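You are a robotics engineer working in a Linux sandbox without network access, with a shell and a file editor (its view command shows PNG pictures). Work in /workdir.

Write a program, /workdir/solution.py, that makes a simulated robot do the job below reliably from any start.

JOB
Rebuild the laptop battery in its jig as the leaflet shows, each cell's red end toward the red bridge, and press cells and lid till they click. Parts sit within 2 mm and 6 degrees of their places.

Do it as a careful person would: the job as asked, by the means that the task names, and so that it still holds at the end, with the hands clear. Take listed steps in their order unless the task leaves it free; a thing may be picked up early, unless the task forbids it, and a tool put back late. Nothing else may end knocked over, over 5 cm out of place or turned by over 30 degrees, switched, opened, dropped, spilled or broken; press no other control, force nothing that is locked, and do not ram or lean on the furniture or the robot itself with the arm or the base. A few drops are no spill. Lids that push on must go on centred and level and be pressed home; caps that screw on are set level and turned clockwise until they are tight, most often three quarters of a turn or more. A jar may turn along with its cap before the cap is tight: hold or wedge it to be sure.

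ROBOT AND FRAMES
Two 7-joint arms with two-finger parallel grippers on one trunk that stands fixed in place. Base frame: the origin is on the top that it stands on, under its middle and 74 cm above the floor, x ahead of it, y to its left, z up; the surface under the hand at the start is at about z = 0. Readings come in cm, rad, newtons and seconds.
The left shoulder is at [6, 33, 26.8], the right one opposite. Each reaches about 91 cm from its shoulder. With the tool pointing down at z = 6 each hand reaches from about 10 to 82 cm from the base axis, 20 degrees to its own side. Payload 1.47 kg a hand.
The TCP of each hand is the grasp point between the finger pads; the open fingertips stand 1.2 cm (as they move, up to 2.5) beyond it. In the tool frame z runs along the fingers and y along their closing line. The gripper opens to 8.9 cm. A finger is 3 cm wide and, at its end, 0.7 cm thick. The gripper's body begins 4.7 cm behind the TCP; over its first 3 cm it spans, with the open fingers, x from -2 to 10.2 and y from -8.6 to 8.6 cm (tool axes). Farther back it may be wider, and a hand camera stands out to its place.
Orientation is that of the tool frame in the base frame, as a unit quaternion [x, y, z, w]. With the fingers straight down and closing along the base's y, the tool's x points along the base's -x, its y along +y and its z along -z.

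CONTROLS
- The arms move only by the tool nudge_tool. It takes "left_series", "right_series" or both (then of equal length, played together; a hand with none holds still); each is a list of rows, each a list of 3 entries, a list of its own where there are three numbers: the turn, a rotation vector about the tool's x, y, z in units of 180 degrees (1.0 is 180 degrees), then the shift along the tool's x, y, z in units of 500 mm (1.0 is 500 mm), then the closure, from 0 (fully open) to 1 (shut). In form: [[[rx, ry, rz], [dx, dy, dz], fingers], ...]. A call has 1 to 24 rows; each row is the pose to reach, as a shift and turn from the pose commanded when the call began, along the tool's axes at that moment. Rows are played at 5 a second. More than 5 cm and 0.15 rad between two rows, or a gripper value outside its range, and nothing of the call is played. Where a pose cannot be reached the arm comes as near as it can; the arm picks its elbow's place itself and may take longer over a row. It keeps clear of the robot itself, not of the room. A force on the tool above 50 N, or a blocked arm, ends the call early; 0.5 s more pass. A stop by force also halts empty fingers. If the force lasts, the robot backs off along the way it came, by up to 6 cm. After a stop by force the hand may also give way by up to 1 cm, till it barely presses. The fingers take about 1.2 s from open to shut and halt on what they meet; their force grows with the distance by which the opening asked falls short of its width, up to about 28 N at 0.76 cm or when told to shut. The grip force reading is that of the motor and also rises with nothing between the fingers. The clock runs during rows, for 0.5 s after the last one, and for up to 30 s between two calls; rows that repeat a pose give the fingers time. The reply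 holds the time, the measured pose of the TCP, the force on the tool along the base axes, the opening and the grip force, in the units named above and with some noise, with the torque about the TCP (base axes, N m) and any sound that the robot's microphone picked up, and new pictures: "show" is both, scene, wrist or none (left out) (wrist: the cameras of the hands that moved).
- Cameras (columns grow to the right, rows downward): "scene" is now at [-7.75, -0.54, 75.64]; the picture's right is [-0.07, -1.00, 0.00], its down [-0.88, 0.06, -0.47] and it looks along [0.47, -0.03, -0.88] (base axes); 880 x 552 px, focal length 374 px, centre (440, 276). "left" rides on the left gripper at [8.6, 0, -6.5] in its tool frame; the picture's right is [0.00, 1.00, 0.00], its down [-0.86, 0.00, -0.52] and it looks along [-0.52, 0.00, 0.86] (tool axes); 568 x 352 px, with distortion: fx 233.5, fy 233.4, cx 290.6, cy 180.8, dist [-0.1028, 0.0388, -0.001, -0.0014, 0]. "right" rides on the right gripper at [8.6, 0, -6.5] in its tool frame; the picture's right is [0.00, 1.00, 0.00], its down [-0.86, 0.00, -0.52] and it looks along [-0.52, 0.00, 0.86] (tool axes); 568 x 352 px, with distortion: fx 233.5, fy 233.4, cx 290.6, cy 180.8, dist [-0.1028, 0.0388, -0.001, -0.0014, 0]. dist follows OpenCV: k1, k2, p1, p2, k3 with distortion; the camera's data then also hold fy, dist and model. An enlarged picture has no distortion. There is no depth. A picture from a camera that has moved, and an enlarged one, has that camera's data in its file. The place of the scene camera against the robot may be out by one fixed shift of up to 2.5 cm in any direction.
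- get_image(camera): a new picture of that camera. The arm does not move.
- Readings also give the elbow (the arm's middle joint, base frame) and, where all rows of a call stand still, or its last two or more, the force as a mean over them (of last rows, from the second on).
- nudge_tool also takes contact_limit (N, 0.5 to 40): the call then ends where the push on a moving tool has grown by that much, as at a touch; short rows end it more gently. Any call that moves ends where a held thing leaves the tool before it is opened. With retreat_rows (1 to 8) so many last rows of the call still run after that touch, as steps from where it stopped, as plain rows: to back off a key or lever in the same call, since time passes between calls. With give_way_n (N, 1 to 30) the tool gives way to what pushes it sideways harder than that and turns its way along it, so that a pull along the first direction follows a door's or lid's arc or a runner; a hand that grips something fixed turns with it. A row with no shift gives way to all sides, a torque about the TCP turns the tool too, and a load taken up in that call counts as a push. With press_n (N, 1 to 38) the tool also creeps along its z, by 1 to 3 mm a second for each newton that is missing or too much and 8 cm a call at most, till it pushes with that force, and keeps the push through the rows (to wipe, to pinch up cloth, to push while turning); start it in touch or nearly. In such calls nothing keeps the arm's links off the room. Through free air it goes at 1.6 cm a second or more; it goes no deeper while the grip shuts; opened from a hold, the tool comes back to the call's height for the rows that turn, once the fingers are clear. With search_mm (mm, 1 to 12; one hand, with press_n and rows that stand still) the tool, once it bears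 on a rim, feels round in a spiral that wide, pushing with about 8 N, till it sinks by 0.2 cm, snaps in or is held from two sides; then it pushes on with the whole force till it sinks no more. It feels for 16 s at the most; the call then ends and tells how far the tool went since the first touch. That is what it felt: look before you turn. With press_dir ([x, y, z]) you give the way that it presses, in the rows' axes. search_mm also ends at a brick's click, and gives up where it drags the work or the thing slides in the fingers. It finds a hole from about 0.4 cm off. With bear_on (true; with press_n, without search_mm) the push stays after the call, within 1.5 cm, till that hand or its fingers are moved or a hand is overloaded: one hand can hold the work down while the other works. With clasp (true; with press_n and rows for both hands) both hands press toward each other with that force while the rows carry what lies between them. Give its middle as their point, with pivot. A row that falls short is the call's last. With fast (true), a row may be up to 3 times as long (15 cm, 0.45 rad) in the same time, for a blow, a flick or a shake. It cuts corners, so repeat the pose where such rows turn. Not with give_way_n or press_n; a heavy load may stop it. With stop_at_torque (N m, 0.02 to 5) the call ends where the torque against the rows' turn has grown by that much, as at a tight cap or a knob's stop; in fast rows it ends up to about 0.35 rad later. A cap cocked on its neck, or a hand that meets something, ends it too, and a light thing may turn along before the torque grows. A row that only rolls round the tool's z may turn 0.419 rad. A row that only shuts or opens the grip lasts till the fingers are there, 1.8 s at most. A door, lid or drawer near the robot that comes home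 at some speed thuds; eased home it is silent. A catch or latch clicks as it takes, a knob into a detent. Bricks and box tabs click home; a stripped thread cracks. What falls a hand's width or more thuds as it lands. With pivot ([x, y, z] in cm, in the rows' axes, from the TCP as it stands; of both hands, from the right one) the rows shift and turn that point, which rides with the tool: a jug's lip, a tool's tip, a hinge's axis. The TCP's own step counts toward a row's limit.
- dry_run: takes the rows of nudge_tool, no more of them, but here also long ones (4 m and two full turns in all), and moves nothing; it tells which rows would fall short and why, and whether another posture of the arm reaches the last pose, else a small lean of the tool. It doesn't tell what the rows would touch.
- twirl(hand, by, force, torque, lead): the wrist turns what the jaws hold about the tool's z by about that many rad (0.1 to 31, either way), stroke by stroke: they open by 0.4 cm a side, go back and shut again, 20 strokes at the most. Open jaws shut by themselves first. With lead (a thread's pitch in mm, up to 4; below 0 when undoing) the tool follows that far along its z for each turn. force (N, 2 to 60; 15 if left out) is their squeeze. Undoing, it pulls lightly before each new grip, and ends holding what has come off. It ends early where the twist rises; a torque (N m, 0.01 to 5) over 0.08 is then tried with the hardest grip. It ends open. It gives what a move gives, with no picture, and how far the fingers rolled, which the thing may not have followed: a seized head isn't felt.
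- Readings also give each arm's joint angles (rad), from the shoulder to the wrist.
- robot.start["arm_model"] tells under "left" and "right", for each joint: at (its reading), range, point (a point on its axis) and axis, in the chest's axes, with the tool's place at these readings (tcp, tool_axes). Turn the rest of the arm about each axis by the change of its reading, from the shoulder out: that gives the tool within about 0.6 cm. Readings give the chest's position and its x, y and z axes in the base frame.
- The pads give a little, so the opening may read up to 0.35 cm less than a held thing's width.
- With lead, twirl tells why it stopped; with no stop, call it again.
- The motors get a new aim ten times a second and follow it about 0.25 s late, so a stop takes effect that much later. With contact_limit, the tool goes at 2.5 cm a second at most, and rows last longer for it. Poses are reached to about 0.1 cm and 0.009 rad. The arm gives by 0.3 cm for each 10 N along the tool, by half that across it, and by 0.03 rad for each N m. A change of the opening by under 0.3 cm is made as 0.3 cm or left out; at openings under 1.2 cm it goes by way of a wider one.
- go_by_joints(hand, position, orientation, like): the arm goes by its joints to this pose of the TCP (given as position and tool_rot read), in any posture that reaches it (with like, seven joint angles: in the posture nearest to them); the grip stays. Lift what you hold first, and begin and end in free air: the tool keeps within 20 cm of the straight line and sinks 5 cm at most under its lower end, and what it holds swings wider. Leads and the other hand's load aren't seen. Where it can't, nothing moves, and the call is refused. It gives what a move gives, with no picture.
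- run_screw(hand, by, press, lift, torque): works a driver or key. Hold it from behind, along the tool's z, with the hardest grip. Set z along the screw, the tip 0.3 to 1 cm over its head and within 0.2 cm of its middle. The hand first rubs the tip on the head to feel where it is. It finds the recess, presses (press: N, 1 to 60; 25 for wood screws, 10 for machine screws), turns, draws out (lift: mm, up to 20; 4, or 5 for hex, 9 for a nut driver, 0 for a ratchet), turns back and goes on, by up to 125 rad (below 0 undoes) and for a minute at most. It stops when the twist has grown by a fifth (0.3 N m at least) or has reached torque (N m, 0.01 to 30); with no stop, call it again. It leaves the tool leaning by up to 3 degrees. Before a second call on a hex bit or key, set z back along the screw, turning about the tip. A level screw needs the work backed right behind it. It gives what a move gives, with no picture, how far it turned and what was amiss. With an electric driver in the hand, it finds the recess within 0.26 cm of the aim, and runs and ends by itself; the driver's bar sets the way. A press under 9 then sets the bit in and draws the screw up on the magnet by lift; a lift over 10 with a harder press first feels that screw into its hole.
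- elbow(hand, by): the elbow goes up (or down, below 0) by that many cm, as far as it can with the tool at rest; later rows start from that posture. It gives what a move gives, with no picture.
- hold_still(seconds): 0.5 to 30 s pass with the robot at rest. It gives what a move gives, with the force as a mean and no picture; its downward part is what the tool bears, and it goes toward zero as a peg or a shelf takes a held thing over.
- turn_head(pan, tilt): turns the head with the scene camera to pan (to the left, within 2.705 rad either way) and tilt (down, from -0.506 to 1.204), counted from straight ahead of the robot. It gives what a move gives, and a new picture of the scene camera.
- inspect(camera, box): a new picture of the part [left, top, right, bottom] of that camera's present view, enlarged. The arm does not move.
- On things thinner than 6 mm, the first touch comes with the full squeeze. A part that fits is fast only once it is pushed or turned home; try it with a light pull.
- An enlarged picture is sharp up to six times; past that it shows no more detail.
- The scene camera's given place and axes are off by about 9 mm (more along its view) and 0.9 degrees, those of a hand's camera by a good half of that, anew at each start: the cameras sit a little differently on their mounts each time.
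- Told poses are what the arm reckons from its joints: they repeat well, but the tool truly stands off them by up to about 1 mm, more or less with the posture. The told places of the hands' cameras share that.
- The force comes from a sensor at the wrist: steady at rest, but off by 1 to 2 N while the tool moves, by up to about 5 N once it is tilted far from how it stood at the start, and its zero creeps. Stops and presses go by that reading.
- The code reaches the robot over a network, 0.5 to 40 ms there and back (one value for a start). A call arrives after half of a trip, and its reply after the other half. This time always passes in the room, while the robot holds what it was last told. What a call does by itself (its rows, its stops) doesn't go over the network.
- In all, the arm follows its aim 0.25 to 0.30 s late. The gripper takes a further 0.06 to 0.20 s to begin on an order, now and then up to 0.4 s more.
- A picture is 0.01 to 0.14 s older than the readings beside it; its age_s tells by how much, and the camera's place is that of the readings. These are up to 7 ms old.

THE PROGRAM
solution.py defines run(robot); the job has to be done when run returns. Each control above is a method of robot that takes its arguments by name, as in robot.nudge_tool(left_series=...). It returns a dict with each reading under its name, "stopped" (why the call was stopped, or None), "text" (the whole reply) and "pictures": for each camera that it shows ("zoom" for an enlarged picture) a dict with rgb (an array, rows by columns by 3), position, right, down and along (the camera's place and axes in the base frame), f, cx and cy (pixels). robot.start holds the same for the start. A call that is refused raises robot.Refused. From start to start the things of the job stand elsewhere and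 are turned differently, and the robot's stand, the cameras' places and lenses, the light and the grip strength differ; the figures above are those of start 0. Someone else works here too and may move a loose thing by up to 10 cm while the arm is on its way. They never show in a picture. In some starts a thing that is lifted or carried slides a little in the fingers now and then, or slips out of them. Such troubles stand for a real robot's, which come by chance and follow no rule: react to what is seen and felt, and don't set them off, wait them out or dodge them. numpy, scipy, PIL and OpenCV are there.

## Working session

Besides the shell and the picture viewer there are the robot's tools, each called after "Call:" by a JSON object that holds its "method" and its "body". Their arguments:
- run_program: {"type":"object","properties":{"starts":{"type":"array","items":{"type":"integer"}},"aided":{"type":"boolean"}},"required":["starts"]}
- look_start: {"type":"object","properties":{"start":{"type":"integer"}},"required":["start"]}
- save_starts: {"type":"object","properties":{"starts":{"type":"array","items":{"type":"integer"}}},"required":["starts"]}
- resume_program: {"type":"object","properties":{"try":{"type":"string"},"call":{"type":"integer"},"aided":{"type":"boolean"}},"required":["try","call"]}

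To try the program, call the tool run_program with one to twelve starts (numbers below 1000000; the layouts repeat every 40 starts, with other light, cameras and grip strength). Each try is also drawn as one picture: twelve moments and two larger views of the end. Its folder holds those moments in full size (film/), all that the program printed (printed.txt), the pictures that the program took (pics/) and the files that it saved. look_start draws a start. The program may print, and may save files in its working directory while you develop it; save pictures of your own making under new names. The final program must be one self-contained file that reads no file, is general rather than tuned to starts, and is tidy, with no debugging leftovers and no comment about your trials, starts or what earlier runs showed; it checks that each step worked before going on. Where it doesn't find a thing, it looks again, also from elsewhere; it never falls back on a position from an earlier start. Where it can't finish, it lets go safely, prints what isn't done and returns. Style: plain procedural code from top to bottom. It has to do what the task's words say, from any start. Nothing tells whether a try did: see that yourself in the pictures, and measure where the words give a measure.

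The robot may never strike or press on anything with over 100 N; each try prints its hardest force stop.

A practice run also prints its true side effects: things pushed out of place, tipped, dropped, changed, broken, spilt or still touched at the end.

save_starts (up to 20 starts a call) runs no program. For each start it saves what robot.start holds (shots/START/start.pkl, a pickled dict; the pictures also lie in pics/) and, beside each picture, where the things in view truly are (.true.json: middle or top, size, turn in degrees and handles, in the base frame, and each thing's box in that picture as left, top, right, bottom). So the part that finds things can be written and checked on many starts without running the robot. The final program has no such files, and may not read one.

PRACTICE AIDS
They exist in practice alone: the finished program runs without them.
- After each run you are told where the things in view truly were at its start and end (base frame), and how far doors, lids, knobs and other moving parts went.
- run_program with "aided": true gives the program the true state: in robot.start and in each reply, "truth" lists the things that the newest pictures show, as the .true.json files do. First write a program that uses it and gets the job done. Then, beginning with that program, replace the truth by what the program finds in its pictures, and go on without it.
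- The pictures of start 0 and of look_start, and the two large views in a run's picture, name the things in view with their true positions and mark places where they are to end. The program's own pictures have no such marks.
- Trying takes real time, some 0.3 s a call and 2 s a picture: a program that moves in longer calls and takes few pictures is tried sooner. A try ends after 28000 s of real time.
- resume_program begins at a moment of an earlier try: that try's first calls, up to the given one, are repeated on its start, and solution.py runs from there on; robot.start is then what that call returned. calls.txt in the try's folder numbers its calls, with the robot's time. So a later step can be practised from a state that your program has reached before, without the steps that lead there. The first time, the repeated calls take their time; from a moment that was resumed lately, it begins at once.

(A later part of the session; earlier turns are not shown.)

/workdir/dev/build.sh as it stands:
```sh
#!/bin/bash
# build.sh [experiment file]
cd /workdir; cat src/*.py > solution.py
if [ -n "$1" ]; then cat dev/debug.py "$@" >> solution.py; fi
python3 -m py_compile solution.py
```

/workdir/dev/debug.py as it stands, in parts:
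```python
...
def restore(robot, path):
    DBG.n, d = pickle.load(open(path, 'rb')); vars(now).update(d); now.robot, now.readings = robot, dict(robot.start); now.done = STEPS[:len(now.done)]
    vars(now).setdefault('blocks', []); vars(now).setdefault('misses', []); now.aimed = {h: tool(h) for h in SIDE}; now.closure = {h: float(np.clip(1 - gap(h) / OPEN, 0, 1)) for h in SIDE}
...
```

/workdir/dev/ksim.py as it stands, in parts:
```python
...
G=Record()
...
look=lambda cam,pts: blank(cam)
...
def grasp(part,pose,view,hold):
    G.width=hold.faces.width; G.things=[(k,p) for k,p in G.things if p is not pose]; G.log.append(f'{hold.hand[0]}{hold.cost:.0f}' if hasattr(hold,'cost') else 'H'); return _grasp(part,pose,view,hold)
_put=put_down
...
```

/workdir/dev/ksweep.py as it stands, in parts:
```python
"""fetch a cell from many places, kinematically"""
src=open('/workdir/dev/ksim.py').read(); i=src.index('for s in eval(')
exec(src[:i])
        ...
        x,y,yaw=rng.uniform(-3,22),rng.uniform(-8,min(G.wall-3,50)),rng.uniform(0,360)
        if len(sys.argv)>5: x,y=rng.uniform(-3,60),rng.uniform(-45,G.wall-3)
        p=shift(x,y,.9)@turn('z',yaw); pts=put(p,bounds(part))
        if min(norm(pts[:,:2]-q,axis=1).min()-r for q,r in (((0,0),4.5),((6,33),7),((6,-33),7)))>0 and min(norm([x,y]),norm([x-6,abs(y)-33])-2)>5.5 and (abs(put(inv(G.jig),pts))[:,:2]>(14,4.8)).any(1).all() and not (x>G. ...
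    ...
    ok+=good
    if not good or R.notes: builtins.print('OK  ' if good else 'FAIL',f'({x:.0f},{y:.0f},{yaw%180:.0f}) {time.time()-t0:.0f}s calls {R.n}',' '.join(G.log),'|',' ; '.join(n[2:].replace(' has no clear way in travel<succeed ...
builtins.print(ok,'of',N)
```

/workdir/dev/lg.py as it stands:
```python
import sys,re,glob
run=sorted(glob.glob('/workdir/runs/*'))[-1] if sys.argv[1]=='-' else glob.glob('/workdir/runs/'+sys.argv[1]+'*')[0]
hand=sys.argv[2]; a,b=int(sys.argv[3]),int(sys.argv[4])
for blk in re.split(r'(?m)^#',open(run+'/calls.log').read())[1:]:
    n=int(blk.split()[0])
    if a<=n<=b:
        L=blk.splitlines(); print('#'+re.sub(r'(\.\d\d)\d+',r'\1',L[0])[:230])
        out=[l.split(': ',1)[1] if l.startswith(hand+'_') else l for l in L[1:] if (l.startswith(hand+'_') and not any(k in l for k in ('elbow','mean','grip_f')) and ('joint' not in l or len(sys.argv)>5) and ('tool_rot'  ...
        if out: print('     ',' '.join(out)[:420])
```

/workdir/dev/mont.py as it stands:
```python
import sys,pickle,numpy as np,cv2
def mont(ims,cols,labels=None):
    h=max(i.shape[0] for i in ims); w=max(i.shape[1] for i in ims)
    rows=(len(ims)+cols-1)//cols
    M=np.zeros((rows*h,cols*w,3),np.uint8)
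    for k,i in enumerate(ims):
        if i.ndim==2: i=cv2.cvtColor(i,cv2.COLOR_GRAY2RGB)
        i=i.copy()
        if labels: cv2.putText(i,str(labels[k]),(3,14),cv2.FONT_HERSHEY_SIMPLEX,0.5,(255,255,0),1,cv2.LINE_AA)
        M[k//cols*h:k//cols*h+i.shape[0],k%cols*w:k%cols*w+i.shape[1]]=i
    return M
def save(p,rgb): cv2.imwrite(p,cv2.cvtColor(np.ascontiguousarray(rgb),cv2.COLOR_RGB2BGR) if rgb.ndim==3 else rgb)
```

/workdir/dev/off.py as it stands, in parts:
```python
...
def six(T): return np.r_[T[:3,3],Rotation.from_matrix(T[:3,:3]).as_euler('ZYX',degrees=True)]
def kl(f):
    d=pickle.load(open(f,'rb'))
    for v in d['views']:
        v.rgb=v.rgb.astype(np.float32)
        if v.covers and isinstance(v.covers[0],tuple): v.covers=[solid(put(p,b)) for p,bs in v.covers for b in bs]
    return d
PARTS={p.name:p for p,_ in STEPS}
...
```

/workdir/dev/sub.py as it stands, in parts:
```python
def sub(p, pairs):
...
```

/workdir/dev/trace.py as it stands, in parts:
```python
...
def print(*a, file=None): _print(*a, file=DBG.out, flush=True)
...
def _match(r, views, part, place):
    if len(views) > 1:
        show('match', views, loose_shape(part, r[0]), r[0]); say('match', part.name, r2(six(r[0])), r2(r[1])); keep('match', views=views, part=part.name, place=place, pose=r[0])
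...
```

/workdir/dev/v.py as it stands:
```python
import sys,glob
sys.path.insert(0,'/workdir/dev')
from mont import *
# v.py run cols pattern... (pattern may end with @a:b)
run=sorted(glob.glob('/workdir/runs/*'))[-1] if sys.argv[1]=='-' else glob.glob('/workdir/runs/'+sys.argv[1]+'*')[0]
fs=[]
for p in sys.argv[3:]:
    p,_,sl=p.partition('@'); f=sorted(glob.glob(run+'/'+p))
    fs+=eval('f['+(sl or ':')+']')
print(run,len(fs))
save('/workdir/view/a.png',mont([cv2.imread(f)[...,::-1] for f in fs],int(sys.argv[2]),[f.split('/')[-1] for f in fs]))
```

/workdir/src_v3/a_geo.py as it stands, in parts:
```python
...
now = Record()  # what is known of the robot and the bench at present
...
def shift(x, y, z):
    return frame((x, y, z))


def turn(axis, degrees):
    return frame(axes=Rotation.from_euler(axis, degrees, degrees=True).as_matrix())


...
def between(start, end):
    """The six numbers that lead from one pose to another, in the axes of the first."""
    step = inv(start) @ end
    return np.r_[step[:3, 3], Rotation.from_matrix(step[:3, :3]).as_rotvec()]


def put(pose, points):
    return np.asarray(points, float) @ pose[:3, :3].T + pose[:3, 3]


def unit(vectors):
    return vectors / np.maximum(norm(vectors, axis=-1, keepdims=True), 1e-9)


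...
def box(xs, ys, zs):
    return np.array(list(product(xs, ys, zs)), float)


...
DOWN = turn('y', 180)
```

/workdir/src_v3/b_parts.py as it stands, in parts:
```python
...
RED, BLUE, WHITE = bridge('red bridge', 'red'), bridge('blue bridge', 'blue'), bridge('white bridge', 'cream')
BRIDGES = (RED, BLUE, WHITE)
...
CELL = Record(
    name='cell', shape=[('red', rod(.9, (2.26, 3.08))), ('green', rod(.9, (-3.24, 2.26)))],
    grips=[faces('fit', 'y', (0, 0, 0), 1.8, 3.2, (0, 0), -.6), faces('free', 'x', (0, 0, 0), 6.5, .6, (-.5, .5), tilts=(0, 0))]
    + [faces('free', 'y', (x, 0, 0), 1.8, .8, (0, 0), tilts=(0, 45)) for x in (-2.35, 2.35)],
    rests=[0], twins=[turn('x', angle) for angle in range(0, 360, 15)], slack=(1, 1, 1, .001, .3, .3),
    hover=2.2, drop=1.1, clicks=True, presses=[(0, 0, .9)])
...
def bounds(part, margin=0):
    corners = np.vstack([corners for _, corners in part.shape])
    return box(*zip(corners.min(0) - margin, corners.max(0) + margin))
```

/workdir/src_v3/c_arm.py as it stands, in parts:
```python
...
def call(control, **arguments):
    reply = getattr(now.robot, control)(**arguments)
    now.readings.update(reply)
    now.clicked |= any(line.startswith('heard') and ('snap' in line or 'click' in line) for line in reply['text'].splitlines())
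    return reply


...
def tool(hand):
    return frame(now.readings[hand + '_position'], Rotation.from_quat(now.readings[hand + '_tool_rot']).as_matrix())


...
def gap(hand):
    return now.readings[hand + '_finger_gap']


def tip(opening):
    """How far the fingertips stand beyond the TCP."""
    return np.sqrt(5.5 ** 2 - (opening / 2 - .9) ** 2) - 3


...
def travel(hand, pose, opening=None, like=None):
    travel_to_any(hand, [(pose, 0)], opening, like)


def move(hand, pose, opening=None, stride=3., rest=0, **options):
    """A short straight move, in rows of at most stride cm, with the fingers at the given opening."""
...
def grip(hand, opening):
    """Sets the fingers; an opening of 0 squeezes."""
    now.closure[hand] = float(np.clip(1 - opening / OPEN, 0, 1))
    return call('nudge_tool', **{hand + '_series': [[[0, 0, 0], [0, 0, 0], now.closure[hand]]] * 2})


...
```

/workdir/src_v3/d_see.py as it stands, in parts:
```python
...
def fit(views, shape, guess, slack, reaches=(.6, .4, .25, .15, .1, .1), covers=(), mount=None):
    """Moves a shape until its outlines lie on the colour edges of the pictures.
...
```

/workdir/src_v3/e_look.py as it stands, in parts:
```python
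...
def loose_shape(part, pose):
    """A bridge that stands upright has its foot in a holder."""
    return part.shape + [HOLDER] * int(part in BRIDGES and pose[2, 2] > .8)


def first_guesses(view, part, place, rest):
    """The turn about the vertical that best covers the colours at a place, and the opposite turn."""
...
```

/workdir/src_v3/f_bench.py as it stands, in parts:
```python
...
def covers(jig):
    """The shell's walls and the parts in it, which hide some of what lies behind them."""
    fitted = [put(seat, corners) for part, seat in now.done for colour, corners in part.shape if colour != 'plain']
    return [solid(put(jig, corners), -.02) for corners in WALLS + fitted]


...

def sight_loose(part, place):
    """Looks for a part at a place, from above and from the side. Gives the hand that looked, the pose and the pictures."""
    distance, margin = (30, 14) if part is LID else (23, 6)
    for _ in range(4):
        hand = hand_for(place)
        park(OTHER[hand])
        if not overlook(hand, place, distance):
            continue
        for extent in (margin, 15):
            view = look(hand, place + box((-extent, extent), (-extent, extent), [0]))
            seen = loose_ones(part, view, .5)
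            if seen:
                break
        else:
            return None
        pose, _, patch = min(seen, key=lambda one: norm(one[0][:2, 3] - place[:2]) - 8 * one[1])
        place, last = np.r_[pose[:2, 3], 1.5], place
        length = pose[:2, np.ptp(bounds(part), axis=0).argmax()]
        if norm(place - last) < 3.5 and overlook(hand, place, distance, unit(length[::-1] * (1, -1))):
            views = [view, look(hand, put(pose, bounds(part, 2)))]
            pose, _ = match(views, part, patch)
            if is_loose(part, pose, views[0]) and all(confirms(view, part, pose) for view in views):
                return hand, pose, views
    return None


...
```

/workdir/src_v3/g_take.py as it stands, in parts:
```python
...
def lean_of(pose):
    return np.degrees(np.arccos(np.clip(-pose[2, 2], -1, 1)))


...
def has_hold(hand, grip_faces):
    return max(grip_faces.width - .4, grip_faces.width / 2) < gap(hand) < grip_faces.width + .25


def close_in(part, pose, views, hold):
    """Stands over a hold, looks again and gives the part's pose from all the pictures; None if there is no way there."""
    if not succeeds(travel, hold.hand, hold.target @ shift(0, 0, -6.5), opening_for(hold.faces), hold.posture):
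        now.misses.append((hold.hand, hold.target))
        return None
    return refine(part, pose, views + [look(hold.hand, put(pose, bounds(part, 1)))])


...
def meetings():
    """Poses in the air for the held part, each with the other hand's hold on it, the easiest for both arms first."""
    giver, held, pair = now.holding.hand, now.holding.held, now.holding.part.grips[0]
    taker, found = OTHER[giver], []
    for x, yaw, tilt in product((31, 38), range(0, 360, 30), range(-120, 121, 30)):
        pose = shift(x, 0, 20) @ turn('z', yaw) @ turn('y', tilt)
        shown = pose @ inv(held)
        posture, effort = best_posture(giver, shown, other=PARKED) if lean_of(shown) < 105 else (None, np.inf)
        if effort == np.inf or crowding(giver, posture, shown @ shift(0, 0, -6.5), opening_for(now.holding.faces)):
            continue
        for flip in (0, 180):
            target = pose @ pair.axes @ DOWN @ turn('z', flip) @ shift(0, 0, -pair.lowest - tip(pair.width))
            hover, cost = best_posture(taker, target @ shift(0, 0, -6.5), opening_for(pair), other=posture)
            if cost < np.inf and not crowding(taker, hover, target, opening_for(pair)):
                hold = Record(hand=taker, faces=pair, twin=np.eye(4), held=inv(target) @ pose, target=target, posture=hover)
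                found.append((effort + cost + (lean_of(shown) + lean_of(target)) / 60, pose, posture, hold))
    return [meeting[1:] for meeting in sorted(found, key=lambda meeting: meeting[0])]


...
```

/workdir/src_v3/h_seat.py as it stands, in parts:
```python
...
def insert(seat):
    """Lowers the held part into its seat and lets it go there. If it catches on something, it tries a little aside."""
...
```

View /workdir/view/a.png

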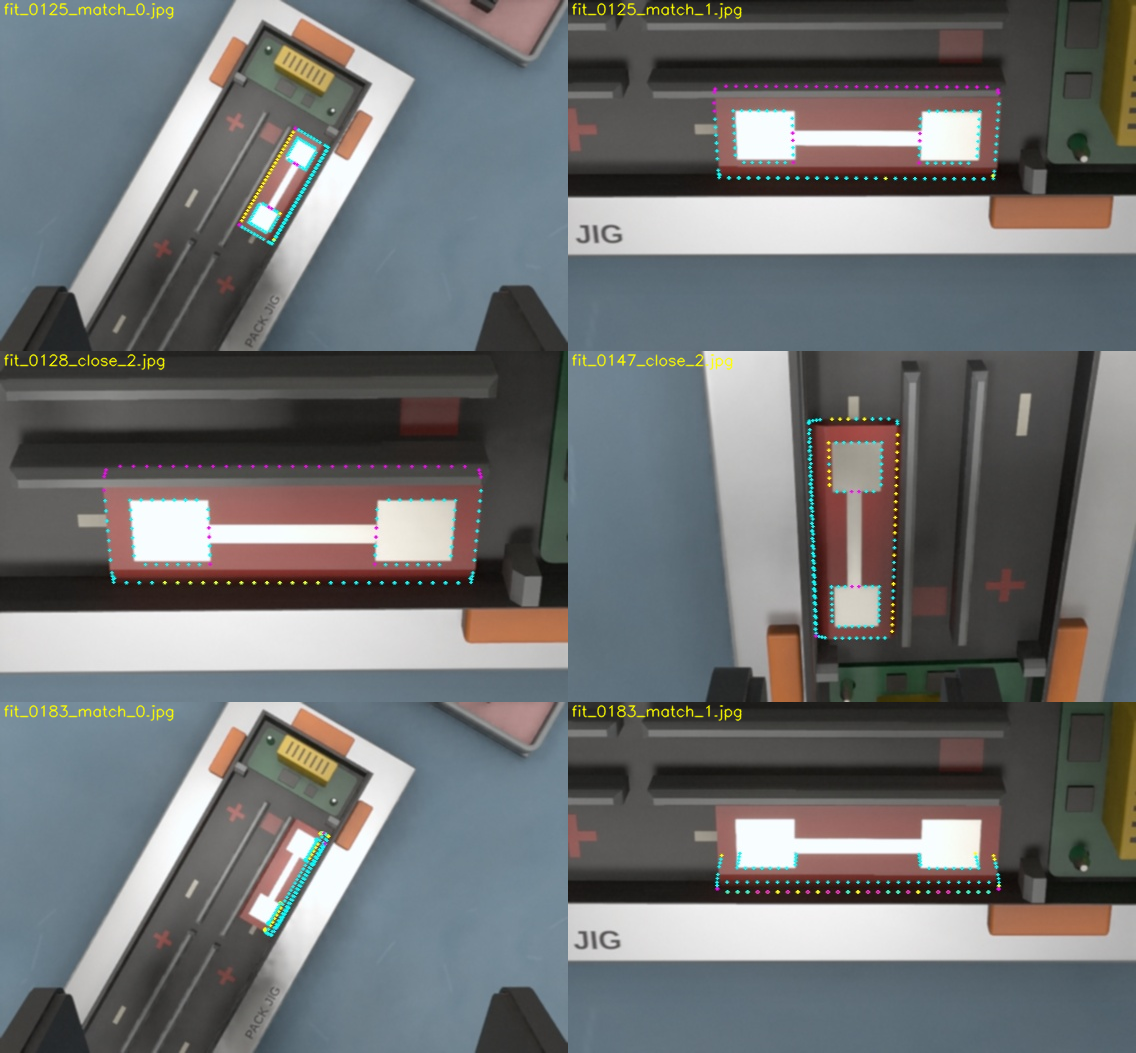

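```bash
cd /workdir && ls runs/024_start107/cp_* && cat > dev/x7.py <<'EOF'
def run(robot):
    restore(robot, '/workdir/runs/024_start107/cp_1_62.pkl')
    h='right'
    for lean,dx in ((45,0),(45,-.1),(-45,0),(35,0)):
        # closing along base y, leaning about it
        att=turn('y',lean)@DOWN
        side=np.sign(put(att,(1,0,0))[2])*-1.5
        def at(z,opening): return shift(29.05+dx,-16.32,z)@att@shift(-side,0,-tip(opening))
        travel(h,at(9,6.0),6.0)
        move(h,at(3.2,6.0),contact_limit=4)
        r=move(h,at(1.4,6.0),stride=.1,contact_limit=3)
        c=put(tool(h),(side,0,tip(gap(h))))
        print(lean,dx,'corner',c,r[h+'_contact_force'],bool(r['stopped']))
        move(h,now.aimed[h]@shift(0,0,tip(gap(h))-tip(5.3)-.03))
        grip(h,0); print('gap',gap(h),now.readings[h+'_contact_force'])
        call('get_image',camera='right')
        if has_hold(h,RED.grips[1]):
            move(h,shift(0,0,2)@now.aimed[h],stride=.5); move(h,shift(0,0,4)@now.aimed[h]); print('lifted',gap(h)); call('get_image',camera='right'); break
        grip(h,6.0); move(h,at(9,6.0))
EOF
dev/build.sh dev/x7.py
```

```text
runs/024_start107/cp_0.pkl
runs/024_start107/cp_0_33.pkl
runs/024_start107/cp_1_62.pkl
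```

Call:
{"method": "resume_program", "body": {"try": "024_start107", "call": 128}}

```text
start 107: the program crashed; ended at 231 s after 19 calls; force stops 0; side effects: none; picture: runs/025_start107/film.png
truly, at the start (base frame, cm): protection board middle [43.5, -33.9, 1.6], turned 9.0 degrees; blue contact bridge middle [25.0, -32.0, 1.6], turned 0.0 degrees; white contact bridge middle [29.8, -32.0, 1.6], turned 0.0 degrees; white contact bridge middle [34.6, -32.0, 1.6], turned 0.0 degrees; red contact bridge middle [39.4, -32.0, 1.6], turned 0.0 degrees; round cell middle [12.5, 25.8, 0.9], turned 88.0 degrees; round cell middle [28.5, 10.0, 1.7], turned -146.0 degrees; round cell middle [31.6, 22.1, 1.5], turned 16.0 degrees; round cell middle [34.1, 14.3, 2.5], turned -84.0 degrees; round cell middle [40.6, 24.1, 2.5], turned -84.0 degrees; round cell middle [49.1, 20.4, 0.9], turned 12.0 degrees; battery lid middle [35.8, -41.7, 1.5], turned 0.0 degrees; battery leaflet middle [62.9, -9.3, 13.3], turned -90.0 degrees; pack parts tray middle [35.8, -37.2, 0.8], turned -90.0 degrees; cell tray middle [33.6, 18.8, 1.0], turned -84.0 degrees; battery shell middle [30.8, -10.2, 2.0], turned -90.0 degrees
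truly, at the end (base frame, cm): protection board middle [30.8, -21.1, 2.6], turned -90.0 degrees; blue contact bridge middle [25.0, -32.0, 1.6], turned 0.0 degrees; white contact bridge middle [29.8, -32.0, 1.6], turned 0.0 degrees; white contact bridge middle [34.6, -32.0, 1.6], turned 0.0 degrees; red contact bridge middle [29.0, -16.9, 1.8], turned -138.0 degrees; round cell middle [12.5, 25.8, 0.9], turned 88.0 degrees; round cell middle [28.5, 10.0, 1.7], turned -146.0 degrees; round cell middle [31.6, 22.1, 1.5], turned 16.0 degrees; round cell middle [34.1, 14.3, 2.5], turned -84.0 degrees; round cell middle [40.6, 24.1, 2.5], turned -84.0 degrees; round cell middle [49.1, 20.4, 0.9], turned 12.0 degrees; battery lid middle [35.8, -41.7, 1.5], turned 0.0 degrees; battery shell middle [30.8, -10.2, 2.0], turned -90.0 degrees; pack jig middle [30.8, -10.2, 1.0], turned -90.0 degrees; pack parts tray middle [35.8, -37.2, 0.8], turned -90.0 degrees; battery leaflet middle [62.9, -9.3, 13.3], turned -90.0 degrees
45 0 corner [ 29.076 -16.31    2.036] [-0.1, -0.8, 0.3] True
gap 0.0 [-0.3, -0.4, 0.3]
45 -0.1 corner [ 28.92  -16.309   2.181] [-0.2, -0.4, 0.5] True
gap 0.0 [-0.3, -0.7, 0.4]
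Traceback (most recent call last):
  File "solution.py", line 1371, in run
    travel(h,at(9,6.0),6.0)
    ~~~~~~^^^^^^^^^^^^^^^^^
  File "solution.py", line 358, in travel
    travel_to_any(hand, [(pose, 0)], opening, like)
    ~~~~~~~~~~~~~^^^^^^^^^^^^^^^^^^^^^^^^^^^^^^^^^^
  File "solution.py", line 354, in travel_to_any
    raise Trouble(f'the {hand} arm has no clear way')
<run_path>.Trouble: the right arm has no clear way
```

```bash
cd /workdir && cat > /tmp/t.py <<'EOF'
exec(open('/workdir/dev/off.py').read())
fs=sorted(glob.glob('runs/02[0-4]*/keep_*_match.pkl')+glob.glob('runs/01[789]*/keep_*_match.pkl'))[int(sys.argv[1])::2]
for f in fs:
    d=kl(f); part=PARTS[d['part']]
    if part not in BRIDGES: continue
    views,place=d['views'],d['place']
    fits, reaches = [], (1, 1, .6, .4, .25, .15, .1)
    higher = place + 1.6 * unit(views[0].pose[:3, 3] - place)
    for rest, start in product(part.rests, (place, higher)[:len(views)]):
        for guess in first_guesses(views[0], part, start, rest):
            pose, share = fit(views, loose_shape(part, guess), guess, part.slack, reaches)
            fits.append((pose, share if norm(between(guess, pose)[3:]) < 1 else 0))
    guess = first_guesses(views[0], part, place, 0)[0]; guess[2, 3] = 1.55
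    pose, share = fit(views, loose_shape(part, guess), guess, (1, 1, .003, .001, .001, .3), reaches)
    up=max([s for p,s in fits if p[2,2]>.8],default=0); flat=max([s for p,s in fits if p[2,2]<=.8],default=0)
    print(f'{share-flat:.2f} holder {share:.2f} up {up:.2f} flat {flat:.2f}',part.name,f[5:],six(d['pose']).round(1),flush=True)
EOF
(timeout 570 python3 /tmp/t.py 0 > /tmp/k0.txt 2>&1 & timeout 570 python3 /tmp/t.py 1 > /tmp/k1.txt 2>&1; wait); cat /tmp/k0.txt /tmp/k1.txt | wc -l; cat /tmp/k0.txt /tmp/k1.txt | sort -n | head -45 | cut -c1-170
```

```text
226
-0.72 holder 0.23 up 0.48 flat 0.95 red bridge 018_start78/keep_0233_match.pkl [ 38.7 -22.1   0.9 -82.2  73.5 -95.3]
-0.71 holder 0.23 up 0.39 flat 0.94 red bridge 018_start78/keep_0217_match.pkl [ 38.7 -22.1   0.9 -82.3  73.5 -95.6]
-0.70 holder 0.24 up 0.40 flat 0.94 red bridge 018_start78/keep_0201_match.pkl [ 38.7 -22.1   0.9 -81.1  73.8 -94.2]
-0.70 holder 0.26 up 0.49 flat 0.96 red bridge 018_start78/keep_0153_match.pkl [ 38.7 -22.1   1.  -83.6  73.3 -96.7]
-0.69 holder 0.24 up 0.41 flat 0.93 red bridge 018_start78/keep_0137_match.pkl [ 38.8 -22.1   1.  -82.9  73.4 -96.1]
-0.68 holder 0.24 up 0.38 flat 0.92 red bridge 018_start78/keep_0185_match.pkl [ 38.7 -22.1   0.9 -82.5  73.4 -95.7]
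-0.66 holder 0.28 up 0.39 flat 0.94 red bridge 018_start78/keep_0169_match.pkl [ 38.7 -22.1   0.8 -84.7  73.8 -97.7]
-0.65 holder 0.23 up 0.49 flat 0.88 red bridge 018_start78/keep_0121_match.pkl [ 38.7 -22.    0.9 -83.3  73.7 -96.4]
-0.65 holder 0.28 up 0.43 flat 0.93 red bridge 018_start78/keep_0105_match.pkl [ 38.7 -22.1   1.  -77.4  73.6 -90.7]
-0.63 holder 0.27 up 0.72 flat 0.90 red bridge 020_start78/keep_0127_match.pkl [ 42.2 -10.6   0.4 156.8  87.4 174.5]
-0.55 holder 0.40 up 0.42 flat 0.95 red bridge 020_start78/keep_0100_match.pkl [ 38.7 -22.1   0.9 -83.9  73.7 -96.8]
-0.49 holder 0.32 up 0.50 flat 0.80 red bridge 024_start107/keep_0098_match.pkl [ 35.9 -26.7   1.3 -90.8 -83.9 126.5]
-0.14 holder 0.65 up 0.79 flat 0.79 red bridge 024_start107/keep_0295_match.pkl [ 28.4 -16.5   1.5   0.1   0.    0. ]
-0.11 holder 0.43 up 0.79 flat 0.53 white bridge 024_start69/keep_0130_match.pkl [ 29.8 -25.8   1.7 175.6  -1.5  -0.3]
-0.11 holder 0.64 up 0.78 flat 0.75 red bridge 024_start107/keep_0183_match.pkl [ 28.4 -16.4   1.5  -0.2   0.   -0. ]
-0.11 holder 0.65 up 0.81 flat 0.76 red bridge 024_start107/keep_0318_match.pkl [  29.1  -16.5    1.9  173.5  -88.  -173.6]
-0.10 holder 0.44 up 0.83 flat 0.55 white bridge 018_start50/keep_0128_match.pkl [  29.8  -30.6    1.7 -178.5    0.4    0. ]
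-0.07 holder 0.44 up 0.81 flat 0.51 white bridge 021_start71/keep_0130_match.pkl [ 30.2 -26.4   1.7  -5.5  -0.4   0. ]
-0.06 holder 0.45 up 0.81 flat 0.51 white bridge 017_start0/keep_0132_match.pkl [ 29.7 -32.1   1.7  -2.5   0.1   0.1]
-0.06 holder 0.64 up 0.75 flat 0.69 red bridge 024_start107/keep_0125_match.pkl [ 29.  -16.3   1.8 -19.9  88.7 160.3]
-0.06 holder 0.69 up 0.78 flat 0.74 red bridge 024_start107/keep_0401_match.pkl [ 28.5 -16.4   1.6  -3.4   0.    0. ]
-0.04 holder 0.68 up 0.83 flat 0.72 red bridge 024_start107/keep_0424_match.pkl [ 28.4 -16.4   1.5  -0.1   0.    0. ]
-0.03 holder 0.49 up 0.85 flat 0.51 white bridge 017_start22/keep_0161_match.pkl [ 30.5 -31.2   1.7  -1.8   0.3   0. ]
-0.02 holder 0.51 up 0.88 flat 0.53 white bridge 018_start45/keep_0130_match.pkl [ 35.6 -20.2   1.7  -0.5  -0.5   0.2]
-0.02 holder 0.61 up 0.76 flat 0.62 red bridge 024_start107/keep_0229_match.pkl [ 28.4 -16.4   1.2 179.7   0.9  -0.5]
-0.01 holder 0.52 up 0.79 flat 0.53 white bridge 024_start99/keep_0128_match.pkl [  29.6  -26.4    1.7 -176.3    0.3    0.1]
0.02 holder 0.72 up 0.81 flat 0.70 red bridge 024_start107/keep_0209_match.pkl [ 28.4 -16.3   1.5   0.2   0.    0. ]
0.03 holder 0.55 up 0.91 flat 0.52 white bridge 018_start60/keep_0156_match.pkl [  30.   -21.3    1.8 -178.2   -0.8   -0.4]
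0.04 holder 0.56 up 0.90 flat 0.51 white bridge 021_start70/keep_0131_match.pkl [  35.3  -15.1    1.8 -179.2    0.    -0.1]
0.07 holder 0.47 up 0.89 flat 0.40 blue bridge 021_start63/keep_0105_match.pkl [ 24.8 -27.    1.3 179.8  -0.1  -0.4]
0.15 holder 0.50 up 0.82 flat 0.35 blue bridge 019_start52/keep_0101_match.pkl [  24.8  -27.     1.2 -179.9    1.7   -0.1]
0.15 holder 0.51 up 0.83 flat 0.36 white bridge 024_start68/keep_0155_match.pkl [ 24.8 -22.    1.3   0.3  -1.9  -0.4]
0.16 holder 0.69 up 0.77 flat 0.53 white bridge 017_start27/keep_0128_match.pkl [ 29.7 -32.1   1.6   0.1  -0.    0. ]
0.17 holder 0.62 up 0.69 flat 0.45 white bridge 018_start13/keep_0178_match.pkl [ 24.8 -32.    1.6  -0.1  -0.   -0. ]
0.19 holder 0.69 up 0.78 flat 0.50 white bridge 024_start64/keep_0159_match.pkl [ 29.5 -31.9   1.5  -0.2   0.   -0. ]
0.23 holder 0.70 up 0.88 flat 0.47 white bridge 024_start102/keep_0128_match.pkl [ 25.9 -31.    1.7 178.    0.8  -0. ]
0.24 holder 0.75 up 0.83 flat 0.51 white bridge 019_start57/keep_0188_match.pkl [ 29.6 -32.    1.6  -0.1  -0.    0. ]
0.25 holder 0.62 up 0.77 flat 0.36 white bridge 024_start84/keep_0144_match.pkl [  35.2  -26.7    1.5 -179.7   -0.    -0. ]
0.25 holder 0.77 up 0.79 flat 0.52 white bridge 017_start22/keep_0133_match.pkl [ 25.8 -31.2   1.5 178.1   0.   -0. ]
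0.26 holder 0.77 up 0.79 flat 0.52 white bridge 021_start64/keep_0164_match.pkl [ 29.5 -31.9   1.5  -0.1   0.   -0. ]
0.26 holder 0.77 up 0.83 flat 0.51 white bridge 021_start66/keep_0156_match.pkl [ 29.6 -32.3   1.6  -0.6  -0.    0. ]
0.26 holder 0.80 up 0.81 flat 0.54 white bridge 024_start61/keep_0156_match.pkl [ 24.8 -27.    1.6  -0.1  -0.   -0. ]
0.26 holder 0.81 up 0.82 flat 0.55 white bridge 024_start102/keep_0155_match.pkl [ 30.6 -31.2   1.6 177.9   0.    0. ]
0.27 holder 0.79 up 0.84 flat 0.52 white bridge 017_start0/keep_0163_match.pkl [ 34.5 -32.3   1.6 177.5   0.   -0. ]
0.27 holder 0.79 up 0.90 flat 0.52 white bridge 024_start64/keep_0189_match.pkl [ 29.5 -31.9   1.6   0.3  -0.    0. ]
```

```bash
cd /workdir && cat > /tmp/e.py <<'EOF'
import sys; sys.path.insert(0,'dev')
from sub import sub
sub('src/g_take.py',[
('''    """Poses in the air for the held part, each with the other hand's hold on it, the easiest for both arms first."""''',
 '''    """Poses in the air beside the jig for the held part, each with the other hand's hold on it, the easiest first."""'''),
("""    for x, yaw, tilt in product((31, 38), range(0, 360, 30), range(-120, 121, 30)):
        pose = shift(x, 0, 20) @""","""    for place, yaw, tilt in product(put(now.jig, box((-8, 8), (-11, 11), [18])), range(0, 360, 30), range(-120, 121, 30)):
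        pose = shift(*place) @"""),
("""                found.append((effort + cost + (lean_of(shown) + lean_of(target)) / 60, pose, posture, hold))""",
 """                cost += effort + (lean_of(shown) + lean_of(target)) / 60 + norm(place - tool(giver)[:3, 3]) / 8
                found.append((cost, pose, posture, hold))"""),
("views + [look(hold.hand, put(pose, bounds(part, 1)))])","views + [look_for_loose(hold.hand, put(pose, bounds(part, 1)))])"),
])
sub('src/f_bench.py',[
("def sight_loose(part, place):",'''def look_for_loose(hand, points):
    view = look(hand, points)
    view.covers += covers(now.jig)
    return view


def sight_loose(part, place):'''),
("view = look(hand, place + box(","view = look_for_loose(hand, place + box("),
("views = [view, look(hand, put(pose, bounds(part, 2)))]","views = [view, look_for_loose(hand, put(pose, bounds(part, 2)))]"),
])
sub('dev/ksweep.py',[("p=shift(x,y,.9)@turn('z',yaw); pts","p=shift(x,y,.9)@turn('z',yaw) if part not in BRIDGES else shift(x,y,.2)@turn('z',yaw)@turn('y',rng.choice((90,-90))); pts"),
("x,y=rng.uniform(-3,60),rng.uniform(-45,G.wall-3)","x,y=rng.uniform(10,52),rng.uniform(-48,10)"),
("if not good or R.notes:","if not good or R.notes or part is not CELL:")])
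sub('dev/ksim.py',[("if hasattr(hold,'cost') else 'H')","if hasattr(hold,'cost') else f'H{(inv(now.jig)@pose)[:2,3].round()}l{lean_of(hold.target):.0f}')")])
EOF
python3 /tmp/e.py; (timeout 500 python3 dev/ksweep.py 27 1 22 'red bridge' 1 > /tmp/k0.txt 2>&1 & timeout 500 python3 dev/ksweep.py 28 2 22 'red bridge' 1 > /tmp/k1.txt 2>&1; wait); cat /tmp/k0.txt /tmp/k1.txt | sed 's/ has no clear way in travel_to_any/ noway/g' | cut -c1-170
```

```text
jig [30.8, -10.2, 2.0] wall 49.3
OK   (11,-4,18) 5s calls 29 r7 H[ -8. -11.]l0 | 
OK   (23,-22,104) 3s calls 31 l14 r1 | 
OK   (42,-32,94) 5s calls 25 r6 H[ 8. 11.]l30 | l other -0.4 z20 grasp
OK   (40,-17,166) 5s calls 24 r6 H[ 8. 11.]l30 | l other -0.4 z20 grasp
OK   (15,-12,6) 4s calls 30 l7 H[  8. -11.]l90 | r other -0.6 z18 grasp
OK   (12,-17,150) 3s calls 29 l14 H[  8. -11.]l30 | 
OK   (35,-33,127) 5s calls 25 r7 H[ 8. 11.]l30 | 
OK   (42,-39,4) 5s calls 25 r6 H[ 8. 11.]l30 | l other -0.4 z20 grasp
OK   (44,-37,69) 5s calls 24 r6 H[ 8. 11.]l30 | 
OK   (47,-21,130) 4s calls 25 r6 H[ 8. 11.]l30 | l other -0.4 z20 grasp
OK   (45,-32,79) 4s calls 24 r6 H[ 8. 11.]l30 | 
OK   (50,-39,110) 4s calls 27 r6 H[ 8. 11.]l30 | 
OK   (11,-9,32) 4s calls 29 r8 H[ -8. -11.]l0 | 
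OK   (38,-34,139) 4s calls 25 r6 H[ 8. 11.]l30 | l other -0.4 z20 grasp
OK   (45,-38,23) 4s calls 26 r7 H[ 8. 11.]l60 | l other -0.4 z19 grasp
OK   (18,-25,69) 2s calls 33 l15 r1 | 
OK   (37,-26,38) 2s calls 28 r14 r1 | 
OK   (46,-11,155) 4s calls 25 r6 H[ 8. 11.]l30 | l other -0.4 z20 grasp
OK   (52,-34,71) 4s calls 28 r8 H[ 8. 11.]l30 | l other -0.7 z20 grasp
OK   (42,-8,93) 4s calls 25 r6 H[ 8. 11.]l30 | 
OK   (29,-27,131) 3s calls 29 r16 r1 | 
OK   (23,-15,113) 3s calls 28 r14 r1 | 
22 of 22
jig [25.8, -0.2, 2.0] wall 59.3
OK   (14,-13,113) 4s calls 30 l7 H[  8. -11.]l0 | 
OK   (38,-15,99) 4s calls 25 r6 H[ 8. 11.]l30 | 
OK   (25,-18,67) 4s calls 25 l6 H[ 8. 11.]l60 | r other -0.4 z19 grasp
OK   (32,-14,146) 4s calls 23 r7 H[ 8. 11.]l30 | l other -0.6 z20 grasp
FAIL (19,-42,8) 2s calls 22  | neither hand has a way to take red bridge in pick_up ; neither hand has a way to take red bridge in pick_up ; neither hand has a way to tak
OK   (45,-26,143) 4s calls 26 r8 H[ 8. 11.]l30 | 
OK   (27,-37,96) 5s calls 30 l10 H[ 8. 11.]l30 | 
OK   (11,0,41) 5s calls 33 l8 H[ -8. -11.]l90 | r other -0.6 z18 grasp
OK   (36,-19,176) 4s calls 23 r6 H[ 8. 11.]l30 | 
OK   (10,-0,107) 3s calls 33 r15 r1 | 
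OK   (29,-30,173) 4s calls 26 l7 H[ 8. 11.]l30 | 
OK   (36,-31,109) 4s calls 25 r6 H[ 8. 11.]l30 | 
OK   (34,-3,75) 3s calls 28 r13 r1 | 
OK   (38,4,164) 4s calls 25 l6 H[-8. 11.]l30 | 
OK   (36,-43,172) 4s calls 24 r6 H[ 8. 11.]l30 | 
OK   (33,-7,138) 4s calls 23 r9 H[ 8. 11.]l30 | 
OK   (10,5,38) 4s calls 25 l7 H[ -8. -11.]l90 | r other -0.4 z18 grasp
OK   (37,-27,88) 4s calls 23 r6 H[ 8. 11.]l30 | l other -0.4 z20 grasp
OK   (35,-12,169) 3s calls 24 r6 H[ 8. 11.]l30 | l other -0.4 z20 grasp
OK   (51,-32,86) 4s calls 28 r7 H[ 8. 11.]l60 | l other -0.4 z19 grasp
OK   (50,-39,54) 4s calls 25 r6 H[ 8. 11.]l30 | 
OK   (48,-32,82) 4s calls 28 r7 H[ 8. 11.]l60 | l other -0.4 z19 grasp
21 of 22
```

```bash
cd /workdir && for x in "64 150 200" "65 250 350" "73 380 425" "84 415 460"; do set -- $x; echo "=== $1"; awk -v a=$2 -v b=$3 '{n=substr($1,2)+0} n>=a && n<=b' runs/024_start$1/trace.txt | cut -c1-170; done
```

```text
=== 64
#152 t=236   jig [ 25.85 -10.25  -0.06 -90.13   0.09  -0.11] [0.84, 0.84] [-0.22 -0.01  0.06  0.16 -0.19  0.42]
#152 t=236   seated [-0.01  0.01 -0.03 -0.17  0.41  0.32] [0.7, 0.7, 0.63, 0.7] home
#152 t=236 STEP 4 white bridge
#157 t=244 spot white bridge [0.7]
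#159 t=248 match white bridge [ 29.47 -31.89   1.55  -0.17   0.    -0.  ] 0.69
#159 t=248 hold right cost 6.3 fit width 0.4 lean 15 bite [2.31 0.72] held [   0.     -0.      2.73   90.      0.   -165.  ]
#162 t=252 refine [-0.03 -0.02 -0.18  0.05 -0.02  0.1 ] [0.76, 0.73]
#167 t=262 TROUBLE the fingers missed the white bridge
#171 t=266 check jig [ 25.85 -10.25  -0.06 -90.13   0.09  -0.11]
#172 go_by_joints REFUSED it found no way there; nothing moved [-0.658 -1.107 -0.405  2.187 -0.178  2.128 -1.785] [-1.331 -1.594 -0.778  2.586 -0.349  2.262 -1.99 ]
#174 go_by_joints REFUSED it found no way there; nothing moved [-0.897 -1.319 -0.555  2.499 -0.253  2.028 -1.957] [-1.331 -1.594 -0.778  2.586 -0.349  2.262 -1.99 ]
#176 go_by_joints REFUSED it found no way there; nothing moved [-0.637 -1.114 -0.403  2.264 -0.18   2.046 -1.761] [-1.331 -1.594 -0.778  2.586 -0.349  2.262 -1.99 ]
#177 go_by_joints REFUSED it found no way there; nothing moved [-0.494 -1.002 -0.323  2.412 -0.154  1.78  -1.96 ] [-1.331 -1.594 -0.778  2.586 -0.349  2.262 -1.99 ]
#182 t=285 spot white bridge [0.23]
#183 t=285 spot white bridge [0.37]
#187 t=291 spot white bridge [0.81]
#189 t=295 match white bridge [ 29.54 -31.88   1.55   0.34  -0.     0.  ] 0.79
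#189 t=295 hold right cost 5.4 fit width 0.4 lean 15 bite [2.31 0.72] held [  0.    -0.     2.73 -90.    -0.   165.  ]
#192 t=299 refine [ 0.1   0.01  0.24 -0.05  0.04 -0.06] [0.77, 0.45]
#195 t=306 grasp True gap 0.41 [-0.01  0.02  0.06 -0.16 -0.1   0.09]
=== 65
#250 t=374 spot cell [0.98, 0.85]
#252 t=377 match cell [30.29 16.85  1.52 83.67  0.05 -0.  ] 0.98
#252 t=377 hold left cost 3.6 fit width 1.8 lean 0 bite [2.7 0.6] held [ -0.    0.    1.9   0.    0.  180. ]
#255 t=382 refine [-0.    0.02 -0.03  0.01  0.01  0.04] [0.97, 0.98]
#258 t=390 grasp True gap 1.8 [ 0.    0.06 -0.06  0.26 -0.02  0.2 ]
#265 t=402   jig [ 30.91  -5.12  -0.   -89.73  -0.06   0.03] [0.7, 0.78] [ 0.01 -0.05  0.01 -0.04  0.05 -0.35]
#265 t=402   held moved [ 3.01  0.04  0.02 -0.03  0.31  0.03] [0.26, 0.27, 0.27, 0.31, 0.24, 0.35, 0.35, 0.27, 0.24, 0.13, 0.25, 0.49, 0.36, 0.53, 0.25, 0.22, 0.4, 0.9]
#268 t=405   jig [ 30.92  -5.11   0.01 -89.73  -0.     0.02] [0.89, 0.8] [ 0.01 -0.08 -0.03 -0.05  0.02 -0.37]
#268 t=405   held moved [-0.   -0.01 -0.    0.   -0.06  0.09] [0.91]
#273 t=408   jig [ 30.91  -5.11   0.01 -89.77  -0.02  -0.01] [0.89, 0.8] [ 0.01 -0.06 -0.01 -0.03  0.03 -0.32]
#273 t=408   held moved [-0.    0.    0.    0.    0.06 -0.12] [0.91]
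#278 t=412   jig [ 30.9   -5.12   0.01 -89.74  -0.01  -0.01] [0.91, 0.8] [-0.01 -0.05 -0.01 -0.01  0.02 -0.35]
#278 t=412   held moved [ 0.   -0.    0.    0.   -0.08  0.01] [0.91]
#283 t=416   jig [ 30.92  -5.11  -0.   -89.68  -0.02  -0.01] [0.92, 0.81] [ 0.   -0.07 -0.   -0.03  0.04 -0.41]
#283 t=416   held moved [ 0.01  0.   -0.01  0.    0.04 -0.05] [0.91]
#288 t=420   jig [ 30.91  -5.12  -0.01 -89.73  -0.03  -0.01] [0.92, 0.79] [-0.01 -0.06  0.01 -0.02  0.05 -0.37]
#288 t=420   held moved [-0.01 -0.    0.02  0.    0.04  0.02] [0.9]
#293 t=424   jig [ 30.91  -5.12  -0.01 -89.73  -0.01  -0.01] [0.89, 0.82] [-0.01 -0.06  0.   -0.02  0.04 -0.37]
#293 t=424   held moved [ 0.   -0.   -0.01  0.   -0.01  0.05] [0.91]
#298 t=428   jig [ 30.91  -5.11   0.01 -89.75  -0.    -0.  ] [0.89, 0.79] [-0.01 -0.07 -0.03 -0.03  0.02 -0.34]
#298 t=428   held moved [-0.   -0.   -0.    0.   -0.03 -0.12] [0.91]
#303 t=432   jig [ 30.88  -5.1   -0.01 -89.74  -0.03  -0.01] [0.89, 0.8] [ 0.02 -0.03  0.01 -0.01  0.02 -0.34]
#303 t=432   held moved [0.01 0.   0.   0.   0.04 0.06] [0.92]
#306 t=435 TROUBLE the cell does not go in
#306 t=435 put down
#312 t=449   let go at [ 2.78 12.3   0.88 23.64 -0.26  0.37]
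#317 t=455 check jig [ 30.88  -5.1   -0.01 -89.74  -0.03  -0.01]
#322 t=462   jig [ 30.93  -5.11   0.01 -89.78   0.07   0.03] [0.87, 0.91] [ 0.01 -0.08 -0.04 -0.03 -0.09 -0.29]
#322 t=462   seated [ 0.  0.  0. -0. -0.  0.] [0.0, 0.0, 0.0, 0.0] out
#327 t=469 spot cell [0.96, 0.93, 0.79, 0.0]
#330 t=473 match cell [ 43.31  -7.81   0.85 -66.61  -0.01  -0.  ] 0.97
#330 t=473 hold right cost 4.2 fit width 1.8 lean 0 bite [2.7 0.6] held [  0.    0.    1.9 180.    0.  180. ]
#333 t=478 refine [-0.    0.   -0.   -0.    0.04 -0.  ] [0.96, 0.92]
#336 t=486 grasp True gap 1.77 [ 0.02  0.   -0.03 -0.13 -0.19  0.13]
#344 t=498   jig [ 30.79  -5.19  -0.02 -90.12   0.02   0.01] [0.86, 0.72] [ 0.01  0.08 -0.01 -0.05  0.04  0.35]
#344 t=498   held moved [ 0.   -0.   -0.02 -0.   -0.09  0.22] [0.82]
#346 t=503   let go at [-8.42  1.84  3.15 -0.13  0.03  0.02]
#350 t=505   jig [ 30.8   -5.21  -0.02 -90.1   -0.01   0.01] [0.88, 0.82] [ 0.    0.07  0.   -0.07  0.03  0.36]
#350 t=505   seated [-0.01  0.03 -0.01  0.    1.01  0.02] [0.86, 0.84, 0.84, 0.47] pressed
#350 t=505   press
=== 73
#380 t=590   let go at [-0.11  9.98  1.17  2.42  4.79  0.25]
#387 t=598 spot cell [0.98, 0.88, 0.66]
#389 t=600 match cell [ 41.77  -5.13   0.92 -87.61   0.23  -0.02] 0.98
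#389 t=600 hold right cost 3.0 fit width 1.8 lean 0 bite [2.7 0.6] held [  0.    0.    1.9 180.    0.  180. ]
#392 t=605 refine [ 0.    0.01 -0.02  0.   -0.    0.02] [0.95, 0.84]
#397 t=615 TROUBLE the fingers missed the cell
#401 t=619 check jig [ 30.83  -5.26  -0.06 -90.22   0.06  -0.09]
#404 t=622 spot cell [0.98]
#406 t=624 match cell [ 36.6    9.2    0.86 -43.23   0.29   0.  ] 0.98
#406 t=624 hold left cost 6.9 free width 6.5 lean 0 bite [1.5 1.1] held [  0.    -0.     1.37 -90.     0.   180.  ]
#409 t=627 refine [ 0.01 -0.    0.04 -0.   -0.04  0.04] [0.91, 0.95]
#413 t=636 grasp True gap 6.47 [-0.01 -0.01 -0.74  0.01 -0.    0.14]
#415 t=638 put down
#419 t=647   let go at [-0.04 11.04  0.98 17.5   0.15  0.01]
=== 84
#416 t=646   jig [ 30.8   -5.17  -0.01 -90.02  -0.01   0.01] [0.88, 0.98] [-0.08 -0.13 -0.07  0.18  0.15  0.05]
#416 t=646   seated [ 0.01  0.04 -0.02  0.    1.18 -0.26] [0.85, 0.85, 0.85, 0.51] home
#416 t=646 STEP 10 cell
#421 t=657 spot cell [0.96]
#423 t=659 match cell [ 47.68  39.75   0.91 -20.58   0.01   0.  ] 0.98
#423 t=659 hold left cost 5.0 fit width 1.8 lean 0 bite [2.7 0.6] held [ -0.    0.    1.9   0.    0.  180. ]
#426 t=664 refine [ 0.01 -0.02 -0.06 -0.01 -0.01  0.03] [0.95, 0.88]
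#431 t=675 TROUBLE the fingers missed the cell
#435 t=678 check jig [ 30.8   -5.17  -0.01 -90.02  -0.01   0.01]
#439 t=687 spot cell [0.97]
#441 t=688 spot cell [0.98]
#444 t=696 match cell [ 42.55  43.08   0.86 -20.61   0.47  -0.  ] 0.98
#444 t=696 hold left cost 5.6 fit width 1.8 lean 0 bite [2.7 0.6] held [  0.    0.    1.9 180.    0.  180. ]
#449 t=706 refine [ 0.   -0.01  0.03 -0.   -0.05 -0.07] [0.95, 0.85]
#452 t=714 grasp True gap 1.76 [-0.05  0.01  0.03  0.1  -0.15  0.05]
#459 t=724   jig [ 30.79  -5.23  -0.04 -90.04   0.02  -0.01] [0.96, 0.75] [-0.06 -0.01  0.04  0.02  0.    0.22]
#459 t=724   held moved [-0.01 -0.02  0.04 -0.    0.17  0.26] [0.88]
```

```bash
cd /workdir && python3 dev/lg.py 024_start64 right 162 167 | cut -c1-200; python3 dev/lg.py 024_start73 right 392 397 | cut -c1-200;  awk '{n=substr($1,2)+0} n>=419 && n<=470' runs/024_start73/trace.txt | cut -c1-170; python3 dev/v.py 024_start64 3 'fit_0159_match*' 'fit_0162_close_2*' 'fit_0182_spot*' 'fit_0189_match_1*' 'fit_0192_close_2*'
```

```text
#162 inspect {'camera': 'right', 'box': [203, 110, 376, 217]}
#163 nudge_tool {'right_series': array([-0.   ,  0.   , -0.00,  0.02, -0.03,  3.17,  0.84]), 'contact_limit': 5}
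      [29.39, -30.32, 7.33] [-0.1, -0.1, 0.3] [0.02, -0.01, 0.01] 1.37
#164 nudge_tool {'right_series': array([-0.   , -0.   ,  0.   ,  0.   ,  0.   ,  3.5  ,  0.84]), 'contact_limit': 3}
      [29.42, -31.22, 3.95] [-0.1, 0.0, 0.2] [0.0, -0.02, 0.02] 1.37
#165 nudge_tool {'right_series': array([0., 0., 0., 0., 0., 0., 1.])}
      [29.46, -31.22, 3.98] [2.5, -0.1, 0.4] [0.02, -0.08, -0.01] 0.96
#166 nudge_tool {'right_series': array([0.   , 0.   , 0.   , 0.   , 0.   , 0.   , 0.84])}
      [29.46, -31.22, 3.97] [0.0, -0.1, 0.1] [0.01, 0.0, 0.02] 1.41
#167 nudge_tool {'right_series': array([-0.   , -0.   ,  0.   ,  0.   ,  0.   , -6.5  ,  0.84])}
      [29.43, -29.51, 10.34] [0.0, -0.2, 0.3] [0.04, -0.01, 0.01] 1.41
#392 inspect {'camera': 'right', 'box': [193, 112, 390, 234]}
#393 nudge_tool {'right_series': array([-0.   , -0.   , -0.   , -0.00,  0.01,  3.01,  0.71]), 'contact_limit': 5}
      [41.82, -5.13, 6.3] [0.4, 0.2, -0.1] [-0.01, 0.07, 0.0] 2.5
#394 nudge_tool {'right_series': array([-0.   ,  0.   , -0.   ,  0.   ,  0.   ,  3.5  ,  0.71]), 'contact_limit': 3}
      [41.78, -5.14, 2.84] [0.3, -0.1, -0.4] [0.03, 0.06, 0.0] 2.5
#395 nudge_tool {'right_series': array([0., 0., 0., 0., 0., 0., 1.])}
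      [41.78, -5.14, 2.84] [0.4, 0.0, -0.5] [0.01, 0.07, 0.01] 0.0
#396 nudge_tool {'right_series': array([0.   , 0.   , 0.   , 0.   , 0.   , 0.   , 0.71])}
      [41.78, -5.14, 2.83] [0.4, -0.1, -0.3] [0.02, 0.07, 0.01] 2.5
#397 nudge_tool {'right_series': array([-0.   ,  0.   , -0.   ,  0.   , -0.   , -6.5  ,  0.71])}
      [41.79, -5.16, 9.27] [0.4, 0.1, -0.6] [0.01, 0.08, 0.0] 2.5
#419 t=647   let go at [-0.04 11.04  0.98 17.5   0.15  0.01]
#427 t=659 spot cell [0.98, 0.97, 0.93, 0.67]
#429 t=661 match cell [ 41.84  -5.2    0.92 -72.39   1.39  -0.01] 0.98
#429 t=661 hold right cost 3.6 fit width 1.8 lean 1 bite [2.7 0.6] held [ -0.    0.    1.9   0.    0.  180. ]
#433 t=670 refine [ 0.01  0.04 -0.06  0.   -0.03  0.09] [0.93, 0.98]
#436 t=678 grasp True gap 1.76 [-0.01  0.01 -0.02 -0.04  0.05  0.05]
#444 t=690   jig [ 30.8   -5.11  -0.03 -89.74  -0.     0.01] [0.51, 0.79] [ 0.08 -0.1  -0.06 -0.02  0.12 -0.33]
#444 t=690   held moved [ 0.02 -0.02  0.03  0.    1.5   0.31] [0.82]
#446 t=695   let go at [-1.41 -1.75  3.15  0.12 -0.07  0.04]
#450 t=697   jig [ 30.7   -5.1   -0.01 -89.71   0.01  -0.01] [0.75, 0.8] [ 0.11 -0.01 -0.1   0.02  0.06 -0.25]
#450 t=697   seated [-0.    0.13 -0.02  0.    0.64 -0.32] [0.78, 0.81, 0.82, 0.52] pressed
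#450 t=697   press
#454 t=704 heard: snap 8
#458 t=706   jig [ 30.73  -5.09  -0.02 -89.92  -0.01  -0.  ] [0.9, 0.85] [ 0.07  0.01 -0.05 -0.09  0.12 -0.03]
#458 t=706   seated [ 0.07  0.1  -0.03 -0.    1.09 -0.42] [0.67, 0.88, 0.87, 0.55] home
#458 t=706 do_step cpu 9.2
#458 t=706 STEP 10 cell
#463 t=714 spot cell [0.99, 0.94, 0.93, 0.74, 0.71, 0.65]
#468 t=723 spot cell [0.98]
#470 t=725 match cell [ 45.64  -1.88   0.89 -69.49  -0.3    0.01] 0.98
#470 t=725 hold left cost 3.4 fit width 1.8 lean 0 bite [2.7 0.6] held [ -0.    0.    1.9   0.    0.  180. ]
/workdir/runs/024_start64 6
```

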